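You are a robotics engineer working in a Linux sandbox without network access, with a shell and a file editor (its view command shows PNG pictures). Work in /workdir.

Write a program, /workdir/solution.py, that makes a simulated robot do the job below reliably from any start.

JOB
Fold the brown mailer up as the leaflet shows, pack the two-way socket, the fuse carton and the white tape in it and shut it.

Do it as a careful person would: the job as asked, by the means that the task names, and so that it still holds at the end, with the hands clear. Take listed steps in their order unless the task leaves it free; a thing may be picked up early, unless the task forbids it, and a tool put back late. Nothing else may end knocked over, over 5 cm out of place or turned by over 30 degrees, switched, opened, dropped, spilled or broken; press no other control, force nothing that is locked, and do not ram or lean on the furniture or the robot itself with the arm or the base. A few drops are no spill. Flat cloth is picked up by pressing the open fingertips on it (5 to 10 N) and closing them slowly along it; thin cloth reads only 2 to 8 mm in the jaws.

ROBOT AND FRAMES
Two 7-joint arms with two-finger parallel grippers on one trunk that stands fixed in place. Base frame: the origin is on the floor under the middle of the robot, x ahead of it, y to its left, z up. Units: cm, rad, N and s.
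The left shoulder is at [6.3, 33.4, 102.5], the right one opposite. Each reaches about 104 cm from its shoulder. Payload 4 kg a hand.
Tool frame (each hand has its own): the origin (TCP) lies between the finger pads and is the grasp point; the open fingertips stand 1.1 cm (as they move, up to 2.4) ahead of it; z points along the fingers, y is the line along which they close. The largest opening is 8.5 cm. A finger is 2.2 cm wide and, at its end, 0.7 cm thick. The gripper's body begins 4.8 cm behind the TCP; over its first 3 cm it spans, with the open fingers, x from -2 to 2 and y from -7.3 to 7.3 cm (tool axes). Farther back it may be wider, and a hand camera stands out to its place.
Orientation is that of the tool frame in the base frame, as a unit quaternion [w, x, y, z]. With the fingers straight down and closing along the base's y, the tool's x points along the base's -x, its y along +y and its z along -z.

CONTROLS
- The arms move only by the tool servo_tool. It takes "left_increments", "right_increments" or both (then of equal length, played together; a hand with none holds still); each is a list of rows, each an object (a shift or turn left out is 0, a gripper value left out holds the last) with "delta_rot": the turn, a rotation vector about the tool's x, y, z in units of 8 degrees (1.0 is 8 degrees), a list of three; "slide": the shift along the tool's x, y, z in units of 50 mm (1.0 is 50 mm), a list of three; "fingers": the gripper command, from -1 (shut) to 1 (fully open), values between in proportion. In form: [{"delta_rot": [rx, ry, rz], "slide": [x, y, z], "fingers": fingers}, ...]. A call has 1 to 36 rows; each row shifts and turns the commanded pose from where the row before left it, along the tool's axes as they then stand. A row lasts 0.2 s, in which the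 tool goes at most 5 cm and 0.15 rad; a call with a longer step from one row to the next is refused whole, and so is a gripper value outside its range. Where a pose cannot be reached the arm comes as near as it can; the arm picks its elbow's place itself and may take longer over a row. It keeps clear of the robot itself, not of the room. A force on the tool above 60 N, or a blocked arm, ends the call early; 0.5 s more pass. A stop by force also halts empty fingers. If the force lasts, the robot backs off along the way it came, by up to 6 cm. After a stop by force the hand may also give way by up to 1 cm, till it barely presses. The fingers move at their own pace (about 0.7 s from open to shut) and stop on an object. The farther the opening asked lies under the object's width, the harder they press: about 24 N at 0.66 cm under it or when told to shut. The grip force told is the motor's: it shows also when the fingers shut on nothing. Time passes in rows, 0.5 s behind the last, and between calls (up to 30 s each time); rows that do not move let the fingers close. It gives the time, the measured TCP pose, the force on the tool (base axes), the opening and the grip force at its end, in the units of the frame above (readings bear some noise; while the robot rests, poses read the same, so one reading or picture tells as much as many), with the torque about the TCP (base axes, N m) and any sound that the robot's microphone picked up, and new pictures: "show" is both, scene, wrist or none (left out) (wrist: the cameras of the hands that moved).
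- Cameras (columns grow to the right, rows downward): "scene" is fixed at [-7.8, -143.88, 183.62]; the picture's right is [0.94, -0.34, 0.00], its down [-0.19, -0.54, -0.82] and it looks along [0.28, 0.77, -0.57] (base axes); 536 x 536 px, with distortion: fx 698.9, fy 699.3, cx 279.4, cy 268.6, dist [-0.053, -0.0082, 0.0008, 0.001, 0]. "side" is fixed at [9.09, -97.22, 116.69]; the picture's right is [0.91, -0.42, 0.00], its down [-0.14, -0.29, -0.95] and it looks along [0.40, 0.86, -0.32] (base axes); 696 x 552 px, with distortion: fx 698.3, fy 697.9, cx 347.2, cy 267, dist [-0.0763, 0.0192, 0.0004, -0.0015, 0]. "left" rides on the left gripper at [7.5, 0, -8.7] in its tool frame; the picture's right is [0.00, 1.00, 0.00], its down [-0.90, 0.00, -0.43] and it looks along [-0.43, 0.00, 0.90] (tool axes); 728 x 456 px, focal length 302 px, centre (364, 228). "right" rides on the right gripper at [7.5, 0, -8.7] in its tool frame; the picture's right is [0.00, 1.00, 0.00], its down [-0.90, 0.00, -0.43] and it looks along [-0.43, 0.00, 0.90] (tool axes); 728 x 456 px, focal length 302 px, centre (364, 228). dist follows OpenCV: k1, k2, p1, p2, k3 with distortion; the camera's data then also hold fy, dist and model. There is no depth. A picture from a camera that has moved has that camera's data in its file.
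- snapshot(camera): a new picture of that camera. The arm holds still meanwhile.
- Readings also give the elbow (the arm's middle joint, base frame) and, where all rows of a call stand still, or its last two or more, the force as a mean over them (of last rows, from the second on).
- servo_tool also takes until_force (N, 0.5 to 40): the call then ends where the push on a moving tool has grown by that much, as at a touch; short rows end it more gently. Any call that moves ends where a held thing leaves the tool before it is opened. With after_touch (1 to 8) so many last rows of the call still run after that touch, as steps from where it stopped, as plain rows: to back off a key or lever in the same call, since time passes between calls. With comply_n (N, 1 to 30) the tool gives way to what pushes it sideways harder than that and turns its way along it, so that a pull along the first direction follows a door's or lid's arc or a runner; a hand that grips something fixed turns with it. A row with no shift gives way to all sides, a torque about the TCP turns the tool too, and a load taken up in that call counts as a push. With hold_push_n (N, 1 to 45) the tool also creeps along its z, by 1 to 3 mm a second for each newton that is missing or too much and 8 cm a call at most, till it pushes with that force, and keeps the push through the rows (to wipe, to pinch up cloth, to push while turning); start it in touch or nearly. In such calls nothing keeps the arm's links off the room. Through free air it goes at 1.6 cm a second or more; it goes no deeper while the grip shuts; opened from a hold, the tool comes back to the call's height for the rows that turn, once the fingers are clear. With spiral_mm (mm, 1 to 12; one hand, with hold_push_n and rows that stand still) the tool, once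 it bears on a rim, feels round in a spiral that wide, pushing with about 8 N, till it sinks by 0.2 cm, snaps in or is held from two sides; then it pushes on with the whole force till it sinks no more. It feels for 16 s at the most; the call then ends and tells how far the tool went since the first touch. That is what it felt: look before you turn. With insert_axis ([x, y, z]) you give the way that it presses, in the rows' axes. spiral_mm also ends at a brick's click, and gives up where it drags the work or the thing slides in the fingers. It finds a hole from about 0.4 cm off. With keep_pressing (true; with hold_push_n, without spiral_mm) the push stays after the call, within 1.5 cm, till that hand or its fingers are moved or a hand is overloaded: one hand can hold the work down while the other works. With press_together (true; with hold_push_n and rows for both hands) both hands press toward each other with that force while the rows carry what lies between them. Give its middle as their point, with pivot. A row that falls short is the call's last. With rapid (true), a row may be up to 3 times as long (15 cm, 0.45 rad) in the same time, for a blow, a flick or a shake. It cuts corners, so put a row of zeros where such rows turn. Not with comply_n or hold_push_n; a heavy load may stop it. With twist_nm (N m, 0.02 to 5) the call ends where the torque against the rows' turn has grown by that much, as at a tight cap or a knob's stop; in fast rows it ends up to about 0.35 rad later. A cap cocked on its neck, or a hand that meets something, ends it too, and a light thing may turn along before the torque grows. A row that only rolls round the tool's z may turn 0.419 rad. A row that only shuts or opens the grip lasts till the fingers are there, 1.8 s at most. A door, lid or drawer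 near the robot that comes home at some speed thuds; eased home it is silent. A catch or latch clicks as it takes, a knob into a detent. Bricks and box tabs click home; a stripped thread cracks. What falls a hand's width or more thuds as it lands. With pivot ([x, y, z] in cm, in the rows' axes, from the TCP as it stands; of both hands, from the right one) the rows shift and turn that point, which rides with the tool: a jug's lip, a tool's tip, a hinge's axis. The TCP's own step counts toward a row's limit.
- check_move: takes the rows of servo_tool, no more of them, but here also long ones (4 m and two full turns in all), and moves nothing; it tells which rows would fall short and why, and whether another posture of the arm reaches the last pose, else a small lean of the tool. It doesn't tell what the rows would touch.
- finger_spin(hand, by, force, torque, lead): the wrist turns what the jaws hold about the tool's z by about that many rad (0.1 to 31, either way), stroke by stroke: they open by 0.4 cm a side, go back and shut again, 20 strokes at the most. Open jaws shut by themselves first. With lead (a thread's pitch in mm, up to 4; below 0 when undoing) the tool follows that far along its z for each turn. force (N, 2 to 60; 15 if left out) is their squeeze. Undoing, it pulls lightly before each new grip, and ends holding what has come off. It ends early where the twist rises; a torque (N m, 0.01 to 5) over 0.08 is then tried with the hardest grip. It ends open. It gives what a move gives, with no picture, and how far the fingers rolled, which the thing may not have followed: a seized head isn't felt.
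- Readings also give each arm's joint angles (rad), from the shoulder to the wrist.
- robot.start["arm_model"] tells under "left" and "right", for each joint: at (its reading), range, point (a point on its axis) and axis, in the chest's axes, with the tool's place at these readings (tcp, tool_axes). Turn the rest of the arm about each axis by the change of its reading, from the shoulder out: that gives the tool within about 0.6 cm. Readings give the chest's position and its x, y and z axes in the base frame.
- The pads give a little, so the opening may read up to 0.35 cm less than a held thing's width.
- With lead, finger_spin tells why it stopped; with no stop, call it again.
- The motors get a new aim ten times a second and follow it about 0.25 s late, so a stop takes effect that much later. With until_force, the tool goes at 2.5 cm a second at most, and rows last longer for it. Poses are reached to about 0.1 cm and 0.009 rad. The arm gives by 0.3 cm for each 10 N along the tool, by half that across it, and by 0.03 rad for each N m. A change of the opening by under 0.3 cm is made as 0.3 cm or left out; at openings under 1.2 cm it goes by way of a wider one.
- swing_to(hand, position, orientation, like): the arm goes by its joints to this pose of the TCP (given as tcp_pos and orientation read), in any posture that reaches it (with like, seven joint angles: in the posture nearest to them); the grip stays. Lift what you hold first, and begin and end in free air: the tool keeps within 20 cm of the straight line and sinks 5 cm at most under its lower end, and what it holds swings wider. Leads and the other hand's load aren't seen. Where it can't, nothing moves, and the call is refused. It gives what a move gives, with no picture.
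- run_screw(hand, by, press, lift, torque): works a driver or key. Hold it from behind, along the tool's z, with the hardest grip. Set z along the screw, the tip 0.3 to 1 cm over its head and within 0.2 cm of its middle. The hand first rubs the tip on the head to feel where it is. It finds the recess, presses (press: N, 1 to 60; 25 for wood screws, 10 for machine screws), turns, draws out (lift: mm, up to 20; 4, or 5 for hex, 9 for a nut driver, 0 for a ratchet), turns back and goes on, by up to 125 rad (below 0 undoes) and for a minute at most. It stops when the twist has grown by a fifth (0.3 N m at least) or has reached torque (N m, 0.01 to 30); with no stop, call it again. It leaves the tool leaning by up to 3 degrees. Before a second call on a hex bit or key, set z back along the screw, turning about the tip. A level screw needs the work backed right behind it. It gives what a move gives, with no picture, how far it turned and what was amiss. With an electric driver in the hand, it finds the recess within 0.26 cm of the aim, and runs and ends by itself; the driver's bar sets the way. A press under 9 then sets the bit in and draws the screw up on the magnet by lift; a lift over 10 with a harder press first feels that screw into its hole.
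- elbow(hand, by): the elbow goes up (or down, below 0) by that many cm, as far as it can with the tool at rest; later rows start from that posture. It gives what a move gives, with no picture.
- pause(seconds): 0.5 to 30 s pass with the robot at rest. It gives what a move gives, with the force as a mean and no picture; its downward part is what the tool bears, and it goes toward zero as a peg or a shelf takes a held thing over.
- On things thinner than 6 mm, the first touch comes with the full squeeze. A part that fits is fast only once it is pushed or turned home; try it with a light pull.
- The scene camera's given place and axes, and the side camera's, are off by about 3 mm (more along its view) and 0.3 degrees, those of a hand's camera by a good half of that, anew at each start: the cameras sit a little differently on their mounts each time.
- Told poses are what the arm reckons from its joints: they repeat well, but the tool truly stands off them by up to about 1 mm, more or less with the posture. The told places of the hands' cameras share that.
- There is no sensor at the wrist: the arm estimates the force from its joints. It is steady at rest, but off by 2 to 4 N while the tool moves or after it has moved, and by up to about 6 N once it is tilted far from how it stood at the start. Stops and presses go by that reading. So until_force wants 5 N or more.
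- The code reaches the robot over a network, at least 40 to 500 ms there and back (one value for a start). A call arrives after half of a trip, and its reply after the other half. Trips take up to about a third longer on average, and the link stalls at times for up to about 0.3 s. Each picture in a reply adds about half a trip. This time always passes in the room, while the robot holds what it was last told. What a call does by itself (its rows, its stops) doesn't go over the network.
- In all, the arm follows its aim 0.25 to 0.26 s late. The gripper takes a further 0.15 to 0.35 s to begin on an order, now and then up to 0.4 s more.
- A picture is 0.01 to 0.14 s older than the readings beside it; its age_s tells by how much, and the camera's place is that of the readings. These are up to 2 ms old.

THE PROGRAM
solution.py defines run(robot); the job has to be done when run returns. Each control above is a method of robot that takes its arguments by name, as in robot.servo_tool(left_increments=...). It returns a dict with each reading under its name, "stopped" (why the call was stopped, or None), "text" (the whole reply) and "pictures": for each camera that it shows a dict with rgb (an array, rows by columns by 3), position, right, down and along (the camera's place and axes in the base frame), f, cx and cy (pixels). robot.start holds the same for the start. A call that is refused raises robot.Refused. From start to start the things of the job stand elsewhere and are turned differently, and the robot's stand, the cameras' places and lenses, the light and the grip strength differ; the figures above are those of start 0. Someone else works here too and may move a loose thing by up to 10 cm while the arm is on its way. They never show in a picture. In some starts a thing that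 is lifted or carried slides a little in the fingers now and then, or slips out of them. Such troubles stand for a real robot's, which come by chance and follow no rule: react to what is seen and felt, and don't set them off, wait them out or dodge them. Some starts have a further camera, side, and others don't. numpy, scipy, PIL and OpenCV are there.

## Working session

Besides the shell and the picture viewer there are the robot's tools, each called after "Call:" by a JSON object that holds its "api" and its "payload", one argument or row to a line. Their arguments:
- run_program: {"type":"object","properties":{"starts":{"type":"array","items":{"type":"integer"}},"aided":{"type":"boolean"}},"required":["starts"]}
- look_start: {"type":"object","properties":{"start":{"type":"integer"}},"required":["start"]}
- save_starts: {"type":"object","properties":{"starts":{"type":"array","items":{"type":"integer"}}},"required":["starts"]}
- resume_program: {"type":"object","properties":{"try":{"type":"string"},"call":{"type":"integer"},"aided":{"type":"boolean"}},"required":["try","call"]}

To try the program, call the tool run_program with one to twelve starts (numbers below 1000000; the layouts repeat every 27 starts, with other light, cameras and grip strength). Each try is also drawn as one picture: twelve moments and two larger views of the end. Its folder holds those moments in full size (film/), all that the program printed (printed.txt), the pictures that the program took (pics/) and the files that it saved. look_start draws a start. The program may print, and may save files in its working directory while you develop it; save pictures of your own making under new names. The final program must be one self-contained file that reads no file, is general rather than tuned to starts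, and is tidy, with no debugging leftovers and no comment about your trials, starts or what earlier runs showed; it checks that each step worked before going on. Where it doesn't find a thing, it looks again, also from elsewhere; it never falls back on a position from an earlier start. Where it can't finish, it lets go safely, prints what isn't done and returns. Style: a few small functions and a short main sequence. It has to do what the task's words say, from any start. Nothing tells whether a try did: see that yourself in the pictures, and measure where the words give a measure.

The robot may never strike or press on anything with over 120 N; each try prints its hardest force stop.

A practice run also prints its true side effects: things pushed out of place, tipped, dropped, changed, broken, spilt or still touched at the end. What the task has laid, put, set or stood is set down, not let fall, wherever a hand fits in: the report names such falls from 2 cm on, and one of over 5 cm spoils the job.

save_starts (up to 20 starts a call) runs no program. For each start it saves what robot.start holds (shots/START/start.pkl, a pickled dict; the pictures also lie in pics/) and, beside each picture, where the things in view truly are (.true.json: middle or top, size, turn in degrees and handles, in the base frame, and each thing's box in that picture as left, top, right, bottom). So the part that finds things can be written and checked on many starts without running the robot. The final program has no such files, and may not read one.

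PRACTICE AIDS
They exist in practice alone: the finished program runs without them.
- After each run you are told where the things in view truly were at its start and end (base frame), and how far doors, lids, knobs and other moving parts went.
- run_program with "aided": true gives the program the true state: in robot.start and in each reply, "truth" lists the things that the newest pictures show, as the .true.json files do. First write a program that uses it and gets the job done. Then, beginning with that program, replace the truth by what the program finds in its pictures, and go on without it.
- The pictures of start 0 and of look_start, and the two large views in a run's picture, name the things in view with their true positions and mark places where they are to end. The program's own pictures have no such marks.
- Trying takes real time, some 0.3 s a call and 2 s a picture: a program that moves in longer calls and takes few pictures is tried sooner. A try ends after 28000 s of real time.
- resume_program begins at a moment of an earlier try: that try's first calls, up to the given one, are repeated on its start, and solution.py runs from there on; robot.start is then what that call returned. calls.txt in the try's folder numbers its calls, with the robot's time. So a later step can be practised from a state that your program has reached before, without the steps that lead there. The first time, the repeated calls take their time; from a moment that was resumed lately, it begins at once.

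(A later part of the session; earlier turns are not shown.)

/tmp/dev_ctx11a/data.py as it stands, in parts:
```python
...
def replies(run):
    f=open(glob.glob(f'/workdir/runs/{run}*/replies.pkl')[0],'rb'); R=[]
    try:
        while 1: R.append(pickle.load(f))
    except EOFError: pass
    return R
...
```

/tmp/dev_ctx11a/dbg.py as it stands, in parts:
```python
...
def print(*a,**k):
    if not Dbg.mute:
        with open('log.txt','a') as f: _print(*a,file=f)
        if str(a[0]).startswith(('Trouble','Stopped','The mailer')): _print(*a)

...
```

Call:
{"api": "run_program", "payload": {
  "starts": [137,108,111,126,106,104],
  "aided": true
}}

```text
start 137: the program ran to its end; ended at 1384 s after 478 calls; force stops 0; side effects: none; picture: runs/076_start137/film.png
truly, at the start (base frame, cm): brown mailer middle [42.0, -11.4, 72.1], turned -106.0 degrees; two-way socket middle [38.9, -41.6, 73.0], turned 117.0 degrees; brown mailer inside top [42.4, -11.6, 72.3], turned -106.0 degrees; fuse carton middle [53.1, -37.4, 72.9], turned -174.0 degrees; white tape middle [59.7, 2.7, 72.9], turned -115.0 degrees; brown mailer left front ear middle [37.0, 2.5, 72.1], turned to -0.0 degrees (shut 90.0, open 0.0); brown mailer front wall middle [33.6, -9.0, 72.1], turned to 0.0 degrees (shut 90.0, open 0.0); brown mailer left outer wall middle [45.6, 1.0, 72.1], turned to -0.0 degrees (shut 90.0, open 0.0); brown mailer left wall top middle [46.6, 4.4, 72.1], turned to 0.0 degrees (shut 90.0, open 0.0); brown mailer left inner wall middle [47.5, 7.7, 72.1], turned to 0.0 degrees (shut 90.0, open 0.0); brown mailer left back ear middle [53.7, -2.3, 72.1], turned to 0.0 degrees (shut 90.0, open 0.0); brown mailer back wall middle [50.5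, -13.9, 72.1], turned to -0.0 degrees (shut 90.0, open 0.0); brown mailer right front ear middle [30.4, -20.6, 72.1], turned to -0.0 degrees (shut 90.0, open 0.0); brown mailer right lid wing middle [55.8, -26.9, 72.1], turned to 0.0 degrees (shut 90.0, open 0.0); brown mailer right outer wall middle [38.4, -23.9, 72.1], turned to -0.0 degrees (shut 90.0, open 0.0); brown mailer right back ear middle [47.0, -25.4, 72.1], turned to 0.0 degrees (shut 90.0, open 0.0)
truly, at the end (base frame, cm): brown mailer middle [53.1, 0.1, 72.1], turned -90.0 degrees; two-way socket middle [53.7, -5.7, 73.3], turned 0.0 degrees; brown mailer inside top [53.5, 0.1, 72.3], turned -90.0 degrees; fuse carton middle [53.8, 5.5, 73.2], turned 2.0 degrees; white tape middle [53.7, 0.0, 73.2], turned 73.0 degrees; red plug shell middle [59.9, 47.9, 74.2], turned -90.0 degrees; green plug shell middle [59.8, 55.2, 74.2], turned -50.0 degrees; yellow plug shell middle [67.1, 47.9, 74.2], turned -70.0 degrees
truly, parts that move: brown mailer left front ear turns from 90 (shut) to 0 (open) degrees: -0 at the start, -39.8 to 148.9 on the way, 89.5 at the end; brown mailer front wall turns from 90 (shut) to 0 (open) degrees: 0 at the start, 0 to 149.8 on the way, 89.3 at the end; brown mailer left outer wall turns from 90 (shut) to 0 (open) degrees: -0 at the start, -0 to 90.5 on the way, 89.6 at the end; brown mailer left wall top turns from 90 (shut) to 0 (open) degrees: 0 at the start, 0 to 93.9 on the way, 90.7 at the end; brown mailer left inner wall turns from 90 (shut) to 0 (open) degrees: 0 at the start, 0 to 140 on the way, 88.7 at the end; brown mailer left back ear turns from 90 (shut) to 0 (open) degrees: 0 at the start, -45.7 to 144.4 on the way, 89.5 at the end; brown mailer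 back wall turns from 90 (shut) to 0 (open) degrees: -0 at the start, -0 to 152.5 on the way, 91 at the end; brown mailer right front ear turns from 90 (shut) to 0 (open) degrees: -0 at the start, -39.8 to 150.5 on the way, 89.5 at the end
The mailer is folded, packed and shut.

start 108: the program ran to its end; ended at 1405 s after 499 calls; force stops 0; side effects: none; picture: runs/076_start108/film.png
truly, at the start (base frame, cm): brown mailer middle [31.0, -16.2, 72.1], turned -93.0 degrees; two-way socket middle [53.8, -25.4, 73.3], turned -116.0 degrees; brown mailer inside top [31.4, -16.2, 72.3], turned -93.0 degrees; fuse carton middle [64.7, -31.6, 72.9], turned 77.0 degrees; white tape middle [44.8, 14.1, 72.9], turned -154.0 degrees; brown mailer left wall top middle [32.0, 0.3, 72.2], turned to -0.0 degrees (shut 90.0, open 0.0); brown mailer left back ear middle [40.4, -4.7, 72.2], turned to 0.0 degrees (shut 90.0, open 0.0); brown mailer left inner wall middle [32.2, 3.7, 72.2], turned to -0.0 degrees (shut 90.0, open 0.0); brown mailer left outer wall middle [31.8, -3.2, 72.2], turned to -0.0 degrees (shut 90.0, open 0.0); brown mailer left lid wing middle [49.1, -6.2, 72.1], turned to 0.0 degrees (shut 90.0, open 0.0); brown mailer right lid wing middle [47.9, -28.2, 72.1], turned to 0.0 degrees (shut 90.0, open 0.0); brown mailer left front ear middle [23.1, -3.7, 72.2], turned to -0.0 degrees (shut 90.0, open 0.0); brown mailer back wall middle [39.8, -16.7, 72.1], turned to -0.0 degrees (shut 90.0, open 0.0); brown mailer lid middle [48.5, -17.2, 72.1], turned to -0.0 degrees (shut 90.0, open 0.0); brown mailer right back ear middle [39.0, -28.6, 72.1], turned to 0.0 degrees (shut 90.0, open 0.0); brown mailer front wall middle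 [22.3, -15.7, 72.1], turned to 0.0 degrees (shut 90.0, open 0.0)
truly, at the end (base frame, cm): brown mailer middle [53.0, -0.1, 72.1], turned -90.0 degrees; two-way socket middle [53.7, -5.8, 73.3], turned 0.0 degrees; brown mailer inside top [53.4, -0.1, 72.3], turned -90.0 degrees; fuse carton middle [53.5, 5.3, 73.2], turned 2.0 degrees; white tape middle [53.7, -0.1, 73.2], turned 33.0 degrees
truly, parts that move: brown mailer left wall top turns from 90 (shut) to 0 (open) degrees: -0 at the start, -0.5 to 94.1 on the way, 90.6 at the end; brown mailer left back ear turns from 90 (shut) to 0 (open) degrees: 0 at the start, -43.2 to 146.9 on the way, 89.5 at the end; brown mailer left inner wall turns from 90 (shut) to 0 (open) degrees: -0 at the start, -0 to 138.5 on the way, 88.7 at the end; brown mailer left outer wall turns from 90 (shut) to 0 (open) degrees: -0 at the start, -0 to 90.5 on the way, 89.6 at the end; brown mailer left lid wing turns from 90 (shut) to 0 (open) degrees: 0 at the start, -21 to 157.8 on the way, 94.1 at the end; brown mailer right lid wing turns from 90 (shut) to 0 (open) degrees: 0 at the start, 0 to 156.1 on the way, 91 at the end; brown mailer left front ear turns from 90 (shut) to 0 (open) degrees: -0 at the start, -44 to 146.3 on the way, 89.5 at the end; brown mailer back wall turns from 90 (shut) to 0 (open) degrees: -0 at the start, -0 to 151.8 on the way, 91 at the end
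The mailer is folded, packed and shut.

start 111: the program ran to its end; ended at 1414 s after 522 calls; force stops 0; side effects: none; picture: runs/076_start111/film.png
truly, at the start (base frame, cm): brown mailer middle [35.0, 2.4, 72.1], turned -129.0 degrees; two-way socket middle [58.2, -20.3, 73.0], turned 62.0 degrees; brown mailer inside top [35.3, 2.2, 72.3], turned -129.0 degrees; fuse carton middle [49.1, -17.7, 73.2], turned 134.0 degrees; white tape middle [54.9, 27.8, 72.9], turned -141.0 degrees; brown mailer left inner wall middle [47.5, 17.9, 72.2], turned to -0.0 degrees (shut 90.0, open 0.0); brown mailer right lid wing middle [41.6, -17.1, 72.1], turned to 0.0 degrees (shut 90.0, open 0.0); brown mailer left wall top middle [45.4, 15.3, 72.2], turned to -0.0 degrees (shut 90.0, open 0.0); brown mailer tuck flap middle [55.0, -13.8, 72.1], turned to 0.0 degrees (shut 90.0, open 0.0); brown mailer left outer wall middle [43.2, 12.5, 72.2], turned to -0.0 degrees (shut 90.0, open 0.0); brown mailer left back ear middle [49.3, 6.3, 72.2], turned to 0.0 degrees (shut 90.0, open 0.0); brown mailer left front ear middle [35.8, 17.2, 72.2], turned to -0.0 degrees (shut 90.0, open 0.0); brown mailer lid middle [48.5, -8.5, 72.1], turned to -0.0 degrees (shut 90.0, open 0.0); brown mailer right back ear middle [34.2, -12.3, 72.1], turned to 0.0 degrees (shut 90.0, open 0.0); brown mailer left lid wing middle [55.5, 0.0, 72.1], turned to 0.0 degrees (shut 90.0, open 0.0); brown mailer back wall middle [41.8, -3.1, 72.1], turned to -0.0 degrees (shut 90.0, open 0.0)
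truly, at the end (base frame, cm): brown mailer middle [53.1, -0.6, 72.1], turned -90.0 degrees; two-way socket middle [53.6, -6.4, 73.3], turned -2.0 degrees; brown mailer inside top [53.5, -0.6, 72.3], turned -90.0 degrees; fuse carton middle [53.8, 5.1, 73.2], turned 1.0 degrees; white tape middle [54.0, -0.5, 73.2], turned 36.0 degrees
truly, parts that move: brown mailer left inner wall turns from 90 (shut) to 0 (open) degrees: -0 at the start, -0 to 140.4 on the way, 90 at the end; brown mailer right lid wing turns from 90 (shut) to 0 (open) degrees: 0 at the start, 0 to 158.7 on the way, 93.2 at the end; brown mailer left wall top turns from 90 (shut) to 0 (open) degrees: -0 at the start, -0 to 92.5 on the way, 89.3 at the end; brown mailer tuck flap turns from 90 (shut) to 0 (open) degrees: 0 at the start, -1 to 119.4 on the way, 89.7 at the end; brown mailer left outer wall turns from 90 (shut) to 0 (open) degrees: -0 at the start, -0 to 90.5 on the way, 89.6 at the end; brown mailer left back ear turns from 90 (shut) to 0 (open) degrees: 0 at the start, -46.4 to 148.8 on the way, 89.5 at the end; brown mailer left front ear turns from 90 (shut) to 0 (open) degrees: -0 at the start, -42.2 to 145.8 on the way, 89.5 at the end; brown mailer lid turns from 90 (shut) to 0 (open) degrees: -0 at the start, -27.3 to 89.9 on the way, 89.9 at the end
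The mailer is folded, packed and shut.

start 126: the program ran to its end; ended at 1435 s after 547 calls; force stops 0; side effects: none; picture: runs/076_start126/film.png
truly, at the start (base frame, cm): brown mailer middle [38.9, 3.4, 72.1], turned -110.0 degrees; two-way socket middle [36.8, -29.3, 73.0], turned -37.0 degrees; brown mailer inside top [39.3, 3.3, 72.3], turned -110.0 degrees; fuse carton middle [59.6, -25.0, 72.9], turned -52.0 degrees; white tape middle [61.7, 23.5, 72.9], turned -32.0 degrees; brown mailer left back ear middle [51.2, 11.7, 72.1], turned to 0.0 degrees (shut 90.0, open 0.0); brown mailer left wall top middle [44.7, 18.9, 72.1], turned to 0.0 degrees (shut 90.0, open 0.0); brown mailer left inner wall middle [45.9, 22.1, 72.1], turned to 0.0 degrees (shut 90.0, open 0.0); brown mailer left outer wall middle [43.5, 15.6, 72.1], turned to -0.0 degrees (shut 90.0, open 0.0); brown mailer left lid wing middle [59.2, 7.7, 72.1], turned to 0.0 degrees (shut 90.0, open 0.0); brown mailer right lid wing middle [51.5, -13.0, 72.1], turned to 0.0 degrees (shut 90.0, open 0.0); brown mailer left front ear middle [35.0, 17.7, 72.1], turned to -0.0 degrees (shut 90.0, open 0.0); brown mailer back wall middle [47.2, 0.4, 72.1], turned to -0.0 degrees (shut 90.0, open 0.0); brown mailer right back ear middle [42.9, -10.8, 72.1], turned to 0.0 degrees (shut 90.0, open 0.0); brown mailer lid middle [55.3, -2.7, 72.1], turned to -0.0 degrees (shut 90.0, open 0.0); brown mailer right inner wall middle [32.0, -15.2, 72.1], turned to 0.0 degrees (shut 90.0, open 0.0)
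truly, at the end (base frame, cm): brown mailer middle [52.9, -0.6, 72.1], turned -90.0 degrees; two-way socket middle [53.5, -6.8, 73.3], turned 180.0 degrees; brown mailer inside top [53.3, -0.6, 72.3], turned -90.0 degrees; fuse carton middle [53.4, 5.0, 73.2], turned -178.0 degrees; white tape middle [53.2, -0.8, 73.2], turned 146.0 degrees; red plug shell middle [54.8, 57.9, 74.2], turned -90.0 degrees; green plug shell middle [54.8, 65.2, 74.2], turned -50.0 degrees; yellow plug shell middle [62.1, 57.9, 74.2], turned -70.0 degrees; blue plug shell middle [62.1, 65.2, 74.2], turned -30.0 degrees
truly, parts that move: brown mailer left back ear turns from 90 (shut) to 0 (open) degrees: 0 at the start, -47.9 to 145.9 on the way, 89.5 at the end; brown mailer left wall top turns from 90 (shut) to 0 (open) degrees: 0 at the start, 0 to 93.3 on the way, 90.1 at the end; brown mailer left inner wall turns from 90 (shut) to 0 (open) degrees: 0 at the start, 0 to 141 on the way, 89.2 at the end; brown mailer left outer wall turns from 90 (shut) to 0 (open) degrees: -0 at the start, -0 to 90.5 on the way, 89.6 at the end; brown mailer left lid wing turns from 90 (shut) to 0 (open) degrees: 0 at the start, -20.7 to 157.7 on the way, 94.1 at the end; brown mailer right lid wing turns from 90 (shut) to 0 (open) degrees: 0 at the start, 0 to 158.4 on the way, 90.7 at the end; brown mailer left front ear turns from 90 (shut) to 0 (open) degrees: -0 at the start, -45 to 150.2 on the way, 89.5 at the end; brown mailer back wall turns from 90 (shut) to 0 (open) degrees: -0 at the start, -0 to 153.1 on the way, 91.1 at the end
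The mailer is folded, packed and shut.

start 106: the program ran to its end; ended at 1544 s after 531 calls; force stops 0; side effects: none; picture: runs/076_start106/film.png
truly, at the start (base frame, cm): brown mailer middle [37.2, 3.7, 72.1], turned -62.0 degrees; two-way socket middle [65.1, -32.5, 73.0], turned 41.0 degrees; brown mailer inside top [37.6, 3.9, 72.3], turned -62.0 degrees; fuse carton middle [62.4, -18.5, 72.9], turned 82.0 degrees; white tape middle [58.3, 31.0, 72.9], turned 99.0 degrees; brown mailer lid middle [52.6, 11.9, 72.1], turned to -0.0 degrees (shut 90.0, open 0.0); brown mailer tuck flap middle [59.9, 15.8, 72.1], turned to -0.0 degrees (shut 90.0, open 0.0); brown mailer left lid wing middle [47.5, 21.7, 72.1], turned to 0.0 degrees (shut 90.0, open 0.0); brown mailer back wall middle [45.0, 7.9, 72.1], turned to -0.0 degrees (shut 90.0, open 0.0); brown mailer left back ear middle [39.2, 18.4, 72.1], turned to 0.0 degrees (shut 90.0, open 0.0); brown mailer right lid wing middle [57.8, 2.2, 72.1], turned to 0.0 degrees (shut 90.0, open 0.0); brown mailer right back ear middle [50.5, -2.8, 72.1], turned to 0.0 degrees (shut 90.0, open 0.0); brown mailer right inner wall middle [46.6, -13.9, 72.1], turned to 0.0 degrees (shut 90.0, open 0.0); brown mailer left outer wall middle [31.1, 15.2, 72.1], turned to -0.0 degrees (shut 90.0, open 0.0); brown mailer right wall top middle [45.0, -10.8, 72.1], turned to 0.0 degrees (shut 90.0, open 0.0); brown mailer left wall top middle [29.5, 18.3, 72.1], turned to 0.0 degrees (shut 90.0, open 0.0)
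truly, at the end (base frame, cm): brown mailer middle [53.1, -0.4, 72.1], turned -90.0 degrees; two-way socket middle [53.0, -6.5, 73.3], turned -1.0 degrees; brown mailer inside top [53.5, -0.4, 72.3], turned -90.0 degrees; fuse carton middle [53.2, 5.2, 73.2], turned 1.0 degrees; white tape middle [53.3, -0.5, 73.2], turned -85.0 degrees; red plug shell middle [59.9, 57.9, 74.2], turned -90.0 degrees; green plug shell middle [59.9, 65.1, 74.2], turned -50.0 degrees; yellow plug shell middle [67.1, 57.9, 74.2], turned -70.0 degrees
truly, parts that move: brown mailer lid turns from 90 (shut) to 0 (open) degrees: -0 at the start, -30.9 to 90.8 on the way, 90.5 at the end; brown mailer tuck flap turns from 90 (shut) to 0 (open) degrees: -0 at the start, -0 to 118.9 on the way, 89 at the end; brown mailer left lid wing turns from 90 (shut) to 0 (open) degrees: 0 at the start, -20.8 to 156.4 on the way, 93.3 at the end; brown mailer back wall turns from 90 (shut) to 0 (open) degrees: -0 at the start, -0 to 152.6 on the way, 90 at the end; brown mailer left back ear turns from 90 (shut) to 0 (open) degrees: 0 at the start, -46.3 to 143.8 on the way, 89.5 at the end; brown mailer right lid wing turns from 90 (shut) to 0 (open) degrees: 0 at the start, 0 to 158.7 on the way, 93.9 at the end; brown mailer right back ear turns from 90 (shut) to 0 (open) degrees: 0 at the start, -46.3 to 142.4 on the way, 89.5 at the end; brown mailer right inner wall turns from 90 (shut) to 0 (open) degrees: 0 at the start, 0 to 140 on the way, 87.6 at the end
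The mailer is folded, packed and shut.

start 104: the program ran to its end; ended at 1337 s after 498 calls; force stops 0; side effects: none; picture: runs/076_start104/film.png
truly, at the start (base frame, cm): brown mailer middle [45.9, 3.8, 72.2], turned -131.0 degrees; two-way socket middle [48.7, -26.1, 73.0], turned -8.0 degrees; brown mailer inside top [46.2, 3.5, 72.3], turned -131.0 degrees; fuse carton middle [59.1, -26.4, 72.9], turned 39.0 degrees; white tape middle [58.3, 29.2, 72.9], turned 149.0 degrees; brown mailer left front ear middle [47.3, 18.5, 72.2], turned to -0.0 degrees (shut 90.0, open 0.0); brown mailer right lid wing middle [51.8, -16.0, 72.2], turned to -0.0 degrees (shut 90.0, open 0.0); brown mailer left outer wall middle [54.5, 13.5, 72.2], turned to 0.0 degrees (shut 90.0, open 0.0); brown mailer left wall top middle [56.8, 16.2, 72.2], turned to -0.0 degrees (shut 90.0, open 0.0); brown mailer left inner wall middle [59.0, 18.7, 72.2], turned to -0.0 degrees (shut 90.0, open 0.0); brown mailer tuck flap middle [65.2, -13.2, 72.1], turned to 0.0 degrees (shut 90.0, open 0.0); brown mailer front wall middle [39.3, 9.6, 72.2], turned to -0.0 degrees (shut 90.0, open 0.0); brown mailer left back ear middle [60.3, 7.1, 72.2], turned to -0.0 degrees (shut 90.0, open 0.0); brown mailer lid middle [59.0, -7.7, 72.2], turned to -0.0 degrees (shut 90.0, open 0.0); brown mailer right back ear middle [44.5, -11.0, 72.2], turned to -0.0 degrees (shut 90.0, open 0.0); brown mailer back wall middle [52.5, -2.0, 72.2], turned to 0.0 degrees (shut 90.0, open 0.0)
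truly, at the end (base frame, cm): brown mailer middle [53.0, -0.5, 72.1], turned -90.0 degrees; two-way socket middle [53.9, -6.3, 73.3], turned -180.0 degrees; brown mailer inside top [53.4, -0.5, 72.3], turned -90.0 degrees; fuse carton middle [53.4, 5.3, 73.2], turned -178.0 degrees; white tape middle [53.7, -0.4, 73.2], turned -35.0 degrees; red plug shell middle [54.8, 62.9, 74.2], turned -90.0 degrees; yellow plug shell middle [62.1, 62.9, 74.2], turned -70.0 degrees; green plug shell middle [54.8, 70.2, 74.2], turned -50.0 degrees
truly, parts that move: brown mailer left front ear turns from 90 (shut) to 0 (open) degrees: -0 at the start, -40.7 to 145.9 on the way, 89.5 at the end; brown mailer right lid wing turns from 90 (shut) to 0 (open) degrees: -0 at the start, -0 to 160.7 on the way, 94.1 at the end; brown mailer left outer wall turns from 90 (shut) to 0 (open) degrees: 0 at the start, 0 to 90.6 on the way, 89.6 at the end; brown mailer left wall top turns from 90 (shut) to 0 (open) degrees: -0 at the start, -0.4 to 91.8 on the way, 88.5 at the end; brown mailer left inner wall turns from 90 (shut) to 0 (open) degrees: -0 at the start, -0 to 141.3 on the way, 90.8 at the end; brown mailer tuck flap turns from 90 (shut) to 0 (open) degrees: 0 at the start, -0.2 to 120.2 on the way, 90.2 at the end; brown mailer front wall turns from 90 (shut) to 0 (open) degrees: -0 at the start, -0 to 150 on the way, 89.2 at the end; brown mailer left back ear turns from 90 (shut) to 0 (open) degrees: -0 at the start, -44.6 to 145.4 on the way, 89.5 at the end
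The mailer is folded, packed and shut.
```

```bash
cd /workdir; dev/lg 076; cat dev/ends.py; cat dev/sl; cat dev/dbg.py dev/d5.py | head -120
```

```text
== 076_start104
#19 pick right socket True w=3.67
#41 pick left tape True w=4.64
#64 slide_blank (46.0,3.7,-131)(41.5,-0.0,-90)(41.5,-0.0,-90)
pinch 1.12
pinch 1.31
#329 pick right socket True w=3.67
in hand socket -0.30 [-0.22  0.02 -0.48]
#341 look_for socket [5.35 0.6 ] 180 e(0.00,0.22,1.0)
#356 pick right carton True w=4.00
in hand carton 0.40 [-0.25 -0.03 -0.46]
#368 look_for carton [-5.35  0.4 ] 182 e(0.00,0.02,1.0)
#384 pick left tape True w=4.48
in hand tape -0.10 [-0.21  0.04 -0.01]
#394 look_for tape [-0.1   0.35] -10 e(-0.25,0.07,0.0)
The mailer is folded, packed and shut.
== 076_start106
#19 pick right carton True w=4.00
#41 pick left tape True w=4.60
#64 slide_blank (37.2,3.9,-62)(40.9,-0.0,-90)(40.9,-0.0,-90)
pinch 1.12
pinch 1.15
#329 pick right socket True w=3.73
in hand socket -0.40 [ 0.17  0.01 -0.47]
#342 look_for socket [5.35 0.15] 178 e(0.05,0.11,0.0)
#358 pick right carton True w=4.00
in hand carton 0.30 [ 0.18  0.06 -0.37]
#371 look_for carton [-5.6   0.25] 2 e(0.05,0.16,1.0)
#387 pick left tape True w=4.67
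in hand tape 0.10 [ 0.01  0.1  -0.32]
#397 look_for tape [0.15 0.25] -10 e(-0.05,-0.09,0.0)
#498 LOOK BAD lid:54 tuck:58 0.91 fit  e(-0.20,0.06,0.8) box  e(0.00,0.16,0.0)
The mailer is folded, packed and shut.
== 076_start108
#19 pick right socket True w=3.69
#41 pick left tape True w=4.73
#64 slide_blank (30.9,-16.3,-94)(36.7,-0.0,-90)(36.7,-0.0,-90)
pinch 1.27
pinch 1.33
#328 pick right socket True w=3.69
in hand socket -0.40 [-0.15  0.03 -0.42]
#340 look_for socket [5.4  0.35] 178 e(-0.05,0.03,-1.0)
#356 pick right carton True w=4.00
in hand carton 0.30 [-0.05  0.   -0.35]
  !! ["stopped in row 6 (right hand): the force on the tool changed by as much as was asked; 
#369 look_for carton [-5.35  0.25] 2 e(-0.05,0.08,0.0)
#385 pick left tape True w=4.55
in hand tape -0.10 [-0.04 -0.03 -0.02]
#395 look_for tape [-0.15  0.4 ] -10 e(0.00,0.08,0.0)
The mailer is folded, packed and shut.
== 076_start111
#19 pick right socket True w=3.68
#41 pick left carton True w=4.00
#63 pick left tape True w=4.65
#86 slide_blank (35.2,2.7,-129)(37.5,-0.0,-90)(37.5,-0.0,-90)
pinch 1.15
pinch 1.08
#352 pick right socket True w=3.68
in hand socket -0.30 [-0.03 -0.05 -0.46]
#365 look_for socket [5.4  0.25] 178 e(-0.05,0.13,0.0)
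#380 pick left carton True w=4.00
in hand carton 0.40 [-0.11 -0.02 -0.36]
  !! ["stopped in row 6 (left hand): the force on the tool changed by as much as was asked; 
#392 look_for carton [-5.35  0.4 ] 0 e(-0.10,-0.12,-1.0)
#408 pick left tape True w=4.53
in hand tape -0.10 [-0.17 -0.03 -0.14]
  !! ["stopped in row 6 (left hand): the force on the tool changed by as much as was asked; 
#418 look_for tape [0.  0.5] -10 e(-0.10,-0.07,0.0)
The mailer is folded, packed and shut.
== 076_start126
#19 pick right socket True w=3.67
#41 pick left tape True w=4.68
#64 slide_blank (39.0,3.7,-111)(39.1,-0.0,-90)(39.1,-0.0,-90)
pinch 1.6
pinch 1.25
#329 pick right socket True w=3.67
in hand socket -0.30 [ 0.04  0.02 -0.64]
#342 look_for socket [5.35 0.35] 178 e(-0.05,0.20,-1.0)
  !! ["stopped in row 6 (right hand): the force on the tool changed by as much as was asked; 
#366 pick right carton True w=6.59
#370 put_in False
#388 look_for carton [21.65 -6.2 ] 306 e(0.00,0.60,0.0)
#404 pick right carton True w=4.02
in hand carton 0.50 [ 0.06  0.08 -0.35]
#417 look_for carton [-5.35  0.25] 182 e(0.05,-0.00,1.0)
#433 pick left tape True w=4.68
in hand tape -0.10 [ 0.06 -0.   -0.07]
#443 look_for tape [0.35 0.25] -10 e(0.25,-0.20,0.0)
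The mailer is folded, packed and shut.
== 076_start137
#19 pick left tape True w=4.67
#42 slide_blank (42.2,-11.2,-106)(41.8,-0.0,-90)(41.8,-0.0,-90)
pinch 1.08
pinch 1.27
#307 pick right socket True w=3.73
in hand socket -0.40 [-0.08  0.03 -0.63]
#320 look_for socket [ 5.35 -0.  ] 178 e(-0.50,0.17,-1.0)
#336 pick right carton True w=4.00
in hand carton 0.50 [-0.23 -0.01  0.14]
  !! ["stopped in row 6 (right hand): the force on the tool changed by as much as was asked; 
#348 look_for carton [-5.5   0.15] 2 e(-0.45,0.22,1.0)
#364 pick left tape True w=4.51
in hand tape -0.10 [-0.08  0.03 -0.14]
  !! ["stopped in row 6 (left hand): the force on the tool changed by as much as was asked; 
#374 look_for tape [-0.    0.25] -10 e(-0.15,0.02,0.0)
The mailer is folded, packed and shut.
import sys,glob,cv2,numpy as np,re
ims=[]
for d in sorted(glob.glob(f'/workdir/runs/{sys.argv[1]}_start*'),key=lambda d:int(d.split('start')[-1])):
    row=[]
    for h in('left','right'):
        f=sorted(glob.glob(d+f'/pics/*_{h}.png'),key=lambda f:int(f.split('/')[-1].split('_')[0]))[-1]
        row.append(cv2.imread(f)[40:290,234:494])
    im=np.hstack(row).copy(); cv2.putText(im,d.split('start')[-1],(3,18),0,.6,(0,255,255),2); ims.append(im)
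    t=open(d+'/printed.txt').read().strip().splitlines(); c=open(d+'/calls.txt').read().strip().splitlines()
    print(d.split('/')[-1],c[-1],'|',' / '.join(l[:110] for l in t))
while len(ims)%3: ims.append(0*ims[0])
cv2.imwrite('/tmp/e.png',np.vstack([np.hstack(ims[i:i+3]) for i in range(0,len(ims),3)]))
#!/bin/bash
for d in /workdir/runs/$1*; do echo "== $(basename $d)"; grep -E "TEST DROP|Trouble|FAILED|Stopped|BAD|pick .*False|shut\.$|left the tool|as much as" $d/log.txt | sed -E "s/ M\(.*//; s/two-way //; s/fuse //; s/white //; s/ e\(.*//; s/TEST DROP //; s/[0-9]+ of [0-9]+//; s/\.[0-9]+//g; s/[()']//g" | cut -c1-70 | tr '\n' ';'; echo; done

# ---- development only
np.set_printoptions(precision=2,suppress=True,linewidth=200)
class Dbg:
    T={}; last=set(); fresh=set(); box=None; quiet=False; angles={}; dry=False; tag=''
def note(r):
    if 'truth' in r:
        Dbg.fresh=set()
        for t in r['truth']:
            n=t['name'].replace('brown mailer ',''); Dbg.T[n]=t; Dbg.fresh.add(n)
def true_box():
    m=Dbg.T['brown mailer']; yaw=m['yaw']
    return Frame(*m['centre'][:2],72.0,yaw)
ABBR={'lid':'lid','tuck flap':'tuck','left lid wing':'lwing','right lid wing':'rwing'}
def state():
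    if not Dbg.T: return ''
    m=Dbg.T['brown mailer']; b=Dbg.box or true_box()
    o=[f"{ABBR.get(n,''.join(w[0] for w in n.split()))}={t['now']:.0f}" for n,t in sorted(Dbg.T.items()) if 'now' in t and n in Dbg.fresh and abs(t['now'])>1.5]
    c=b.local(m['centre'])
    return f"M({c[0]:.1f},{c[1]:.1f}) y{wrap(m['yaw']-b.yaw):.0f}"+(f" tilt{m['tilt']}" if m['tilt'] else '')+' '+' '.join(o)
_move=Arms.move
def dmove(self,ways,step=4.0,tag='',**k):
    Dbg.tag=tag; ok=_move(self,ways,step,**k); note(self.reply)
    R=turn3((0,0,1),(Dbg.box.yaw if Dbg.box else -90))
    if not ok: print('  !!',[l[:220] for l in self.reply['text'].split('\n') if 'out of reach' in l or 'stopped' in l])
    snd=[l for l in self.reply['text'].split('\n') if 'sound' in l or 'click' in l or 'thud' in l]
    st=state(); new=[w for w in st.split() if w not in Dbg.last]; Dbg.last={w for w in Dbg.last if w.split('=')[0].split('(')[0].rstrip('-0123456789') not in [x.split('=')[0].split('(')[0].rstrip('-0123456789') for x in new]}|set(new)
    big=max(np.linalg.norm(self.reading(s,'force')) for s in ways)>5
    if (not Dbg.quiet and (new or big)) or tag or snd:
        o=[]
        for s in ways:
            e=(self.measured(s)[:3]-ways[s][-1][:3])@R; F=self.reading(s,'force')@R
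            o.append(f"{HANDS[s][0]} e({e[0]:.2f},{e[1]:.2f},{e[2]:.2f}) F({F[0]:.0f},{F[1]:.0f},{F[2]:.0f})"+(f" w{float(self.reading(s,'width')):.2f}" if ways[s][-1][6]<8.4 and float(self.reading(s,'width'))>0.05 else ''))
        print(f"#{Dbg.n}",tag,*o,*new,*snd)
    return ok
Arms.move=dmove
def snap(arms,*cams):
    for c in cams:
        r=arms.robot.snapshot(camera=c); note(r)
    print('snap',state())
def joints(arms): print('q',arms.reading(-1,'joint angles'),arms.reading(1,'joint angles'))
import pickle,os
class Replay:
    def __init__(s,robot):
        s.r=robot; s.Refused=robot.Refused; s.log=[]; s.old=[]; s.f=open('replies.pkl','wb')
        if RESUME:
            f=open(f'/workdir/runs/{RESUME[0]}/replies.pkl','rb')
            s.old=[pickle.load(f) for _ in range(RESUME[1]+1)]
            s.start=s.old.pop(0); Dbg.mute=True
        else: s.start=robot.start
        s.n=0; s.keep(s.start)
    def keep(s,r): pickle.dump(r,s.f); s.f.flush()
    def __getattr__(s,name):
        def call(**k):
            s.n+=1
            if s.old: r=s.old.pop(0)
            else:
                Dbg.mute=False
                try: r=getattr(s.r,name)(**k)
                except s.Refused as e: r={'refused':str(e)}
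            s.keep(r); Dbg.n=s.n
            if 'refused' in r: raise s.Refused(r['refused'])
            note(r)
            return r
        return call
Dbg.mute=False; Dbg.n=0
_print=print
def print(*a,**k):
    if not Dbg.mute:
        with open('log.txt','a') as f: _print(*a,file=f)
        if str(a[0]).startswith(('Trouble','Stopped','The mailer')): _print(*a)

def assume(**a):
    for k,v in a.items():
        k=k.replace('_',' '); Dbg.angles[(k[2:],1 if k[0]=='r' else -1) if k[1]==' ' else k]=v

# ---- dev tracing
def trace(name,fmt):
    f=globals()[name]
    def g(*a,**k):
        try: r=f(*a,**k)
        except Failed as e: print(f'#{Dbg.n}',name,'FAILED',e); raise
        try: print(f'#{Dbg.n}',name,fmt(r,*a,**k))
        except Exception as e: print(name,'fmt',e)
        return r
    globals()[name]=g
def fr(f): return 'None' if f is None else f'({f.origin[0]:.1f},{f.origin[1]:.1f},{f.yaw:.0f})'
def err(f,name):
    if name not in Dbg.T or f is None: return ''
    t=Dbg.T[name]; return f" e({f.origin[0]-t['centre'][0]:.2f},{f.origin[1]-t['centre'][1]:.2f},{0 if name==TAPE else wrap(f.yaw-t['yaw'],180):.1f})"
trace('read_scene',lambda r,job:fr(r[0].blank)+err(r[0].blank,'brown mailer')+f' edge {r[0].near_edge:.0f} '+' '.join(n[:4]+fr(i) for n,i in r[0].items.items()))
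trace('pick',lambda r,job,side,name,*a,**k:f'{HANDS[side]} {name} {r} w={float(job.arms.reading(side,"width")):.2f}')
trace('find_spot',lambda r,*a:f'{r[0]} {r[1].round()}')
trace('slide_blank',lambda r,job,way:fr(way[0])+fr(way[-1])+fr(job.box))
trace('look_for',lambda r,job,side,name:f'{name} {job.box.local(r.origin)[:2]} {r.yaw:.0f}'+err(r,name))
trace('put_in',lambda r,*a:f'{r}')
def short(n): return n if isinstance(n,str) else 'rl'[n[1]<0]+''.join(w[0] for w in n[0].split())
def report(job,frame,seen,wanted,c,good):
    print(f'#{Dbg.n} LOOK','ok' if good else 'BAD',*[f'{short(n)}:{seen[n]:.0f}' for n in {'lid':0,**wanted}],f'{c:.2f} fit',err(frame,'brown mailer') or fr(frame),'box',err(job.box,'brown mailer') or fr(job.box),state())
    Dbg.box=job.box; Dbg.angles.update(wanted)
def begin(job):
    Dbg.quiet=True; Dbg.job=job
    if Dbg.dry: go_dry()
def go_dry():
    global find_item,fit_mailer,cover,offset_in_hand,lies_well
    Job.view=lambda s,side,**k:s.robot.snapshot(camera='x')
    def lay(job):
        job.arms.move({s:[pose(*job.arms.told[s][:2],110,heading=job.arms.told[s][5])] for s in HANDS})
        for s in sorted(HANDS,key=lambda s:abs(job.arms.told[s][1])): job.arms.swing(s,pose(48,-24*s,110,heading=0))
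        stand_by(job); job.box=Dbg.box=Frame(float(os.environ.get('X',44)),0,72,-90); job.room=WORKPLACE.x*0+20
        job.items={SOCKET:Frame(*eval(os.environ.get('S','67,-23,72,100'))),CARTON:Frame(*eval(os.environ.get('C','50,-35,72,-60'))),TAPE:Frame(*eval(os.environ.get('T','70,37,72,0')))}
    STEPS[0]=('lay',lay)
    find_item=lambda v,n,*a,**k:Dbg.job.items[n]
    offset_in_hand=lambda *a:0
    lies_well=lambda *a:True
    fit_mailer=lambda v,f,a,free:(f,{'lid':0,**a})
    cover=lambda *a:(1,1)
```

```bash
cd /workdir; grep -n "LOOK" runs/076_start106/log.txt | tail -7 | cut -c1-260; grep -n "LOOK" runs/076_start104/log.txt | tail -5 | cut -c1-260; python3 - <<'E'
import pickle,numpy as np
np.set_printoptions(precision=2,suppress=True,linewidth=200)
def load(r):
    f=open(f'/workdir/runs/{r}/replies.pkl','rb'); L=[]
    while True:
        try: L.append(pickle.load(f))
        except EOFError: return L
for run,a,b in (('076_start106',470,531),('076_start104',467,498)):
    L=load(run); print(run)
    for i in range(a,b):
        r=L[i]
        T={t['name'].replace('brown mailer ',''):t for t in r.get('truth',[])}
        s=' '.join(f"{k[:9]}={T[k]['now']:.0f}" for k in ('lid','tuck flap','left lid wing','right lid wing','front wall','back wall') if k in T)
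        if 'left_tcp_pos' in r: print(i,np.array(r['left_tcp_pos']),np.array(r['left_force']).round(),r['left_width'],'R',np.array(r['right_force']).round(),s,(r.get('stopped') or '')[:50],r.get('heard') or '')
E
```

```text
38:#379 LOOK ok lid:-14 0.85 fit  e(0.00,-0.04,0.8) box  e(-0.10,-0.04,0.0) M(-0.0,0.1) y0 lbe=90 lfe=90 liw=90 lwing=-4 low=90 lwt=90 rfe=90 riw=87 row=90 rwt=92
43:#405 LOOK ok lid:-13 0.85 fit  e(0.00,-0.04,0.2) box  e(-0.10,-0.04,0.0) M(-0.0,0.1) y0 lbe=90 lfe=90 liw=90 lwing=-4 low=90 lwt=90 rfe=90 riw=87 row=90 rwt=92
44:#426 LOOK ok lid:2 tuck:88 0.81 fit  e(-0.05,-0.04,0.4) box  e(-0.10,-0.04,0.0) M(-0.0,0.1) y0 lfe=90 liw=90 lwing=-4 low=90 lwt=90 rbe=90 rfe=90 riw=87 row=90 rwt=92
45:#447 LOOK ok lid:2 rw:92 0.84 fit  e(0.00,0.06,0.6) box  e(-0.10,0.06,0.0) M(0.1,0.1) y0 lfe=90 liw=90 lwing=-4 low=90 lwt=90 rbe=90 rfe=90 riw=87 rwing=95 row=90 rwt=92
46:#468 LOOK ok lid:2 lw:92 0.85 fit  e(-0.05,0.06,0.2) box  e(0.00,0.16,0.0) M(0.2,-0.0) y0 lfe=90 liw=90 lwing=93 low=90 lwt=89 rbe=90 rfe=90 riw=87 rwing=94 row=90 rwt=92
47:#498 LOOK BAD lid:54 tuck:58 0.91 fit  e(-0.20,0.06,0.8) box  e(0.00,0.16,0.0) M(0.2,-0.0) y0 lfe=90 liw=90 lwing=93 low=90 lwt=89 rbe=90 rfe=90 riw=88 rwing=94 row=90 rwt=92
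48:#528 LOOK ok lid:90 tuck:90 0.91 fit  e(-0.10,0.06,0.0) box  e(-0.10,0.16,0.0) M(0.2,0.1) y0 lfe=90 liw=90 lwing=93 low=90 lwt=89 rbe=90 rfe=90 riw=88 rwing=94 row=90 rwt=92
43:#402 LOOK ok lid:-12 0.78 fit  e(0.10,0.07,0.0) box  e(0.20,0.07,0.0) M(0.1,-0.2) y0 lfe=90 liw=90 lwing=-4 low=90 lwt=89 rbe=90 rfe=90 riw=87 row=90 rwt=92
44:#423 LOOK ok lid:5 tuck:52 0.74 fit  e(0.20,0.17,0.2) box  e(-0.10,0.07,0.0) M(0.1,0.1) y0 lfe=90 liw=90 lwing=-3 low=90 lwt=89 rbe=90 rfe=90 riw=87 row=90 rwt=92
45:#444 LOOK ok lid:2 rw:92 0.79 fit  e(0.10,0.07,0.2) box  e(-0.10,0.07,0.0) M(0.1,0.1) y0 lfe=90 liw=90 lwing=-3 low=90 lwt=89 rbe=90 rfe=90 riw=87 rwing=96 row=90 rwt=92
46:#465 LOOK ok lid:1 lw:92 0.82 fit  e(0.10,0.07,0.4) box  e(0.00,0.27,0.0) M(0.3,-0.0) y0 lfe=90 liw=91 lwing=92 low=90 lwt=89 rbe=90 rfe=90 riw=87 rwing=94 row=90 rwt=92
47:#495 LOOK ok lid:90 tuck:90 0.90 fit  e(0.05,0.07,0.0) box  e(0.00,0.27,0.0) M(0.3,-0.0) y0 lfe=90 liw=91 lwing=92 low=90 lwt=88 rbe=90 rfe=90 riw=88 rwing=94 row=90 rwt=92
076_start106
470 [50.03 26.7  94.44] [ 1.  1. -0.] 0.0 R [-2. -1.  0.] left lid =93 right lid=94  
471 [50.03 26.71 94.44] [1. 1. 0.] 0.0 R [-1. -1.  1.] lid=-0 tuck flap=62 left lid =93 right lid=94 front wal=90 back wall=90  
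472 [49.99 26.71 94.46] [ 1.  1. -0.] 0.0 R [-5. -1. 18.] lid=-0 tuck flap=62 left lid =93 right lid=94 front wal=90 back wall=90  
473 [50.   26.71 94.45] [ 1.  1. -0.] 0.0 R [-2. -0. 17.] lid=-0 tuck flap=62 left lid =93 right lid=94 front wal=90 back wall=90  
474 [49.94 26.7  85.04] [-0.  1. -0.] 8.53 R [-2. -0. 17.] lid=-0 tuck flap=62 right lid=94 front wal=90 back wall=90  
475 [49.99 26.66 85.08] [ 0. -1. -0.] 8.53 R [-2.  0. 16.] lid=-0 tuck flap=62 right lid=94 front wal=90 back wall=90  
476 [55.98  0.7  95.5 ] [-0.  0. -2.] 8.53 R [-2.  0. 16.] lid=-0 tuck flap=62 left lid =93 right lid=94 front wal=90 back wall=90  
477 [55.04  0.8  87.45] [-1.  1. -1.] 8.53 R [-2.  0. 16.] lid=0 tuck flap=62 left lid =93 right lid=94 back wall=90  
478 [49.12  0.79 86.4 ] [0. 2. 2.] 8.55 R [-2. -0. 17.] lid=47 tuck flap=62 left lid =93 right lid=94 front wal=90  
479 [50.2   0.79 85.29] [1. 0. 0.] 6.88 R [-1. -0. 16.] lid=47 tuck flap=65 left lid =93 right lid=94 front wal=90  
480 [50.54  0.78 84.57] [-3. -1.  2.] 4.15 R [-1. -0. 16.] lid=49 tuck flap=118 left lid =93 right lid=94 front wal=90  
481 [49.28  0.81 82.07] [-2.  1.  3.] 4.25 R [-1. -0. 16.] lid=64 tuck flap=119 left lid =93 right lid=94 front wal=90  
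482 [48.31  0.77 83.06] [2. 0. 2.] 7.53 R [-1. -0. 16.] lid=63 tuck flap=69 left lid =93 right lid=94 front wal=89  
483 [47.84  0.77 80.32] [2. 2. 8.] 7.6 R [-1. -0. 16.] lid=85 tuck flap=59 left lid =93 right lid=94 front wal=91  
484 [47.82  0.77 80.29] [1. 2. 7.] 7.6 R [-1. -1. 16.] lid=86 tuck flap=58 left lid =93 right lid=94 front wal=91  
485 [47.66  0.8  85.92] [ 0. -1. -1.] 7.47 R [-2. -1. 16.] lid=53 tuck flap=58 left lid =93 right lid=94 front wal=91  
486 [50.06 26.79 86.42] [-0.  1. -0.] 0.0 R [-2. -0. 16.] lid=53 tuck flap=58 right lid=94 front wal=91 back wall=91  
487 [50.03 26.75 86.37] [-0. -0. -2.] 0.0 R [-2. -1. 16.] lid=53 tuck flap=58 right lid=94 front wal=91 back wall=91  
488 [50.05 26.76 86.35] [-0.  0. -2.] 0.0 R [-2.  0. -1.] lid=53 tuck flap=58 right lid=94 front wal=91 back wall=91  
489 [50.05 26.76 86.35] [-0.  0. -2.] 0.0 R [-1. -1. -1.] left lid =93 right lid=94  
490 [50.05 26.76 86.35] [-0.  0. -2.] 0.0 R [-2. -2.  0.] left lid =93 right lid=94  
491 [50.05 26.76 86.35] [-0.  0. -2.] 0.0 R [-2. -1. -1.] left lid =93 right lid=94  
492 [49.99 26.81 86.34] [-1.  1. -2.] 0.0 R [-2. -1. -1.] left lid =93 right lid=94  
493 [ 58.08  18.16 103.9 ] [-2. -0. -2.] 0.0 R [ 0. -1.  0.] lid=53 tuck flap=58 left lid =93 right lid=94  
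496 [ 58.07  18.16 103.89] [-2. -1. -2.] 0.0 R [ 0. -1. -0.] lid=53 tuck flap=58 left lid =93 right lid=94  
497 [ 58.07  18.16 103.88] [-2. -1. -2.] 0.0 R [ 0. -1.  0.] lid=53 tuck flap=58 left lid =93 right lid=94  
498 [49.96 26.76 94.45] [ 1.  2. -2.] 0.0 R [-1. -0. -1.] left lid =93 right lid=94  
499 [49.97 26.74 94.43] [-0.  2. -2.] 0.0 R [-1. -1. -0.] left lid =93 right lid=94  
500 [49.97 26.74 94.43] [ 0.  2. -2.] 0.0 R [-2. -0.  1.] left lid =93 right lid=94  
501 [49.97 26.74 94.43] [ 0.  2. -1.] 0.0 R [-1. -2. -1.] lid=53 tuck flap=58 left lid =93 right lid=94 front wal=91 back wall=91  
502 [49.94 26.74 94.45] [ 0.  2. -1.] 0.0 R [-6. -3. 18.] lid=53 tuck flap=58 left lid =93 right lid=94 front wal=91 back wall=91  
503 [49.95 26.75 94.44] [ 0.  2. -1.] 0.0 R [-0.  2. 17.] lid=53 tuck flap=58 left lid =93 right lid=94 front wal=91 back wall=91  
504 [49.97 26.71 85.07] [-0.  2. -2.] 8.53 R [-0.  2. 17.] lid=53 tuck flap=58 right lid=94 front wal=91 back wall=91  
505 [49.93 26.74 85.1 ] [-0.  2. -1.] 8.53 R [-0.  1. 17.] lid=53 tuck flap=58 right lid=94 front wal=91 back wall=91  
506 [56.    0.79 95.53] [-0. -0. -1.] 8.53 R [ 0.  2. 16.] lid=53 tuck flap=58 left lid =93 right lid=94 front wal=91 back wall=91  
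507 [55.05  0.74 87.57] [-0.  2. -2.] 8.53 R [ 0.  2. 16.] lid=53 tuck flap=58 left lid =93 right lid=94 back wall=91  
508 [49.14  0.71 86.29] [ 0.  1. -2.] 8.53 R [-0.  1. 17.] lid=53 tuck flap=58 left lid =93 right lid=94 front wal=91  
509 [50.22  0.76 85.33] [-1.  0.  0.] 6.85 R [-0.  2. 17.] lid=53 tuck flap=58 left lid =93 right lid=94 front wal=91  
510 [50.53  0.72 84.6 ] [-5.  1.  1.] 4.08 R [-0.  1. 16.] lid=56 tuck flap=115 left lid =93 right lid=94 front wal=91  
511 [49.21  0.73 82.02] [-4.  2.  2.] 4.08 R [ 0.  1. 16.] lid=72 tuck flap=115 left lid =93 right lid=94 front wal=91  
512 [48.28  0.71 83.  ] [ 0.  0. -1.] 7.6 R [-0.  1. 16.] lid=71 tuck flap=102 left lid =93 right lid=94 front wal=90  
513 [47.58  0.79 79.95] [-0.  1.  1.] 7.6 R [-0.  1. 16.] lid=91 tuck flap=89 left lid =93 right lid=94 front wal=90  
514 [47.59  0.8  79.96] [0. 1. 0.] 7.6 R [-0.  0. 16.] lid=91 tuck flap=89 left lid =93 right lid=94 front wal=90  
515 [47.59  0.82 85.93] [-0.  1. -2.] 7.6 R [-1.  0. 16.] lid=91 tuck flap=89 left lid =93 right lid=94 front wal=90  
516 [50.04 26.82 86.32] [-2.  2. -2.] 0.0 R [-1.  0. 16.] lid=91 tuck flap=89 right lid=94 front wal=90 back wall=90  
517 [50.01 26.83 86.37] [ 0.  2. -1.] 0.0 R [-1.  0. 16.] lid=90 tuck flap=89 right lid=94 front wal=90 back wall=90  
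518 [50.03 26.79 86.37] [ 0.  2. -2.] 0.0 R [-1. -1.  1.] lid=90 tuck flap=89 right lid=94 front wal=90 back wall=90  
519 [50.02 26.79 86.37] [-0.  2. -2.] 0.0 R [-2. -0.  0.] left lid =93 right lid=94  
520 [50.02 26.78 86.38] [-0.  2. -2.] 0.0 R [-2. -1. -1.] left lid =93 right lid=94  
521 [50.02 26.78 86.38] [-0.  2. -2.] 0.0 R [-3. -1. -0.] left lid =93 right lid=94  
522 [50.03 26.77 86.41] [-1.  2.  0.] 0.0 R [-3. -1. -0.] left lid =93 right lid=94  
523 [ 58.06  18.09 103.89] [-2.  1. -2.] 0.0 R [ 0. -2. -1.] left lid =93 right lid=94  
526 [ 58.02  18.13 103.88] [-3.  1. -2.] 0.0 R [-1. -2. -2.] left lid =93 right lid=94  
527 [ 58.01  18.1  103.89] [-3.  1. -2.] 0.0 R [-1. -2. -2.] left lid =93 right lid=94  
528 [50.07 26.73 94.48] [0. 1. 0.] 0.0 R [-0. -1.  0.] left lid =93 right lid=94  
529 [ 37.96  45.99 106.45] [-2.  1. -2.] 0.0 R [-1. -1. -0.]   
530 [ 37.98  45.95 106.41] [-2.  1. -2.] 0.0 R [-1. -1. -1.]   
076_start104
467 [50.02 26.78 94.36] [ 2. -1. -0.] 0.0 R [-0.  1.  1.] left lid =92 right lid=94  
468 [50.03 26.77 94.36] [ 2. -1. -0.] 0.0 R [-0. -0.  0.] lid=-0 tuck flap=61 left lid =92 right lid=94 front wal=90 back wall=90  
469 [49.99 26.78 94.37] [ 2. -0. -0.] 0.0 R [-4. -4. 20.] lid=-0 tuck flap=61 left lid =92 right lid=94 front wal=90 back wall=90  
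470 [50.   26.78 94.37] [ 2. -1. -0.] 0.0 R [-1.  1. 18.] lid=-0 tuck flap=61 left lid =92 right lid=94 front wal=90 back wall=90  
471 [49.97 26.77 85.12] [ 0. -1. -0.] 8.51 R [-1.  1. 17.] lid=-0 tuck flap=61 right lid=94 front wal=90 back wall=90  
472 [49.98 26.77 85.17] [ 2. -0. -1.] 8.51 R [-1.  1. 17.] lid=-0 tuck flap=61 right lid=94 front wal=90 back wall=90  
473 [56.11  0.8  95.68] [ 2. -1. -2.] 8.51 R [-1.  1. 18.] lid=-0 tuck flap=61 left lid =92 right lid=94 front wal=90 back wall=90  
474 [55.11  0.74 87.49] [ 1. -0.  0.] 8.51 R [-1.  1. 18.] lid=-0 tuck flap=61 left lid =92 right lid=94 back wall=90  
475 [49.13  0.68 86.47] [ 1. -0.  3.] 8.51 R [-1.  1. 18.] lid=46 tuck flap=61 left lid =92 right lid=94 front wal=90  
476 [50.2   0.83 85.29] [ 2. -2.  2.] 6.88 R [-1.  1. 18.] lid=46 tuck flap=66 left lid =92 right lid=94 front wal=90  
477 [50.59  0.77 84.55] [0. 0. 2.] 4.12 R [-1.  1. 18.] lid=48 tuck flap=120 left lid =92 right lid=94 front wal=90  
478 [49.29  0.76 82.09] [ 2. -1.  2.] 4.19 R [-2.  1. 18.] lid=63 tuck flap=120 left lid =92 right lid=94 front wal=90  
479 [48.33  0.75 83.19] [3. 0. 3.] 7.56 R [-1.  0. 18.] lid=61 tuck flap=104 left lid =92 right lid=94 front wal=89  
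480 [47.53  0.75 79.94] [1. 0. 4.] 7.52 R [-1.  0. 18.] lid=89 tuck flap=90 left lid =92 right lid=94 front wal=89  
481 [47.53  0.75 79.93] [ 1. -0.  3.] 7.52 R [-2.  0. 18.] lid=90 tuck flap=90 left lid =92 right lid=94 front wal=89  
482 [47.58  0.77 85.9 ] [ 1. -1. -0.] 7.49 R [-2.  0. 18.] lid=89 tuck flap=90 left lid =92 right lid=94 front wal=89  
483 [50.   26.82 86.27] [ 2. -1. -1.] 0.0 R [-2.  0. 18.] lid=89 tuck flap=90 right lid=94 front wal=89 back wall=91  
484 [49.94 26.74 86.27] [ 1. -1. -1.] 0.0 R [-2.  0. 18.] lid=89 tuck flap=90 right lid=94 front wal=89 back wall=91  
485 [49.99 26.77 86.28] [ 1. -1. -1.] 0.0 R [-0.  0. -1.] lid=89 tuck flap=90 right lid=94 front wal=89 back wall=91  
486 [49.99 26.78 86.28] [ 1. -1. -1.] 0.0 R [1. 0. 1.] left lid =92 right lid=94  
487 [49.99 26.78 86.28] [ 1. -1. -1.] 0.0 R [-1.  0.  1.] left lid =92 right lid=94  
488 [49.99 26.78 86.28] [ 1. -1. -1.] 0.0 R [-0.  0.  0.] left lid =92 right lid=94  
489 [50.03 26.77 86.23] [ 2. -2. -0.] 0.0 R [ 0. -0.  0.] left lid =92 right lid=94  
490 [ 58.   18.1 103.8] [ 1. -1. -0.] 0.0 R [-2. -2. -0.] left lid =92 right lid=94  
493 [ 58.02  18.15 103.83] [ 1. -1. -0.] 0.0 R [-1. -0. -0.] left lid =92 right lid=94  
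494 [ 58.03  18.15 103.83] [ 1. -1. -0.] 0.0 R [-1. -0. -0.] left lid =92 right lid=94  
495 [50.01 26.82 94.27] [ 2. -1. -0.] 0.0 R [ 0. -2. -2.] left lid =92 right lid=94  
496 [ 37.97  46.03 106.32] [ 1. -1.  0.] 0.0 R [-0.  2. -1.]   
497 [ 37.98  45.98 106.28] [ 1. -1. -0.] 0.0 R [-0.  2. -1.]   
```

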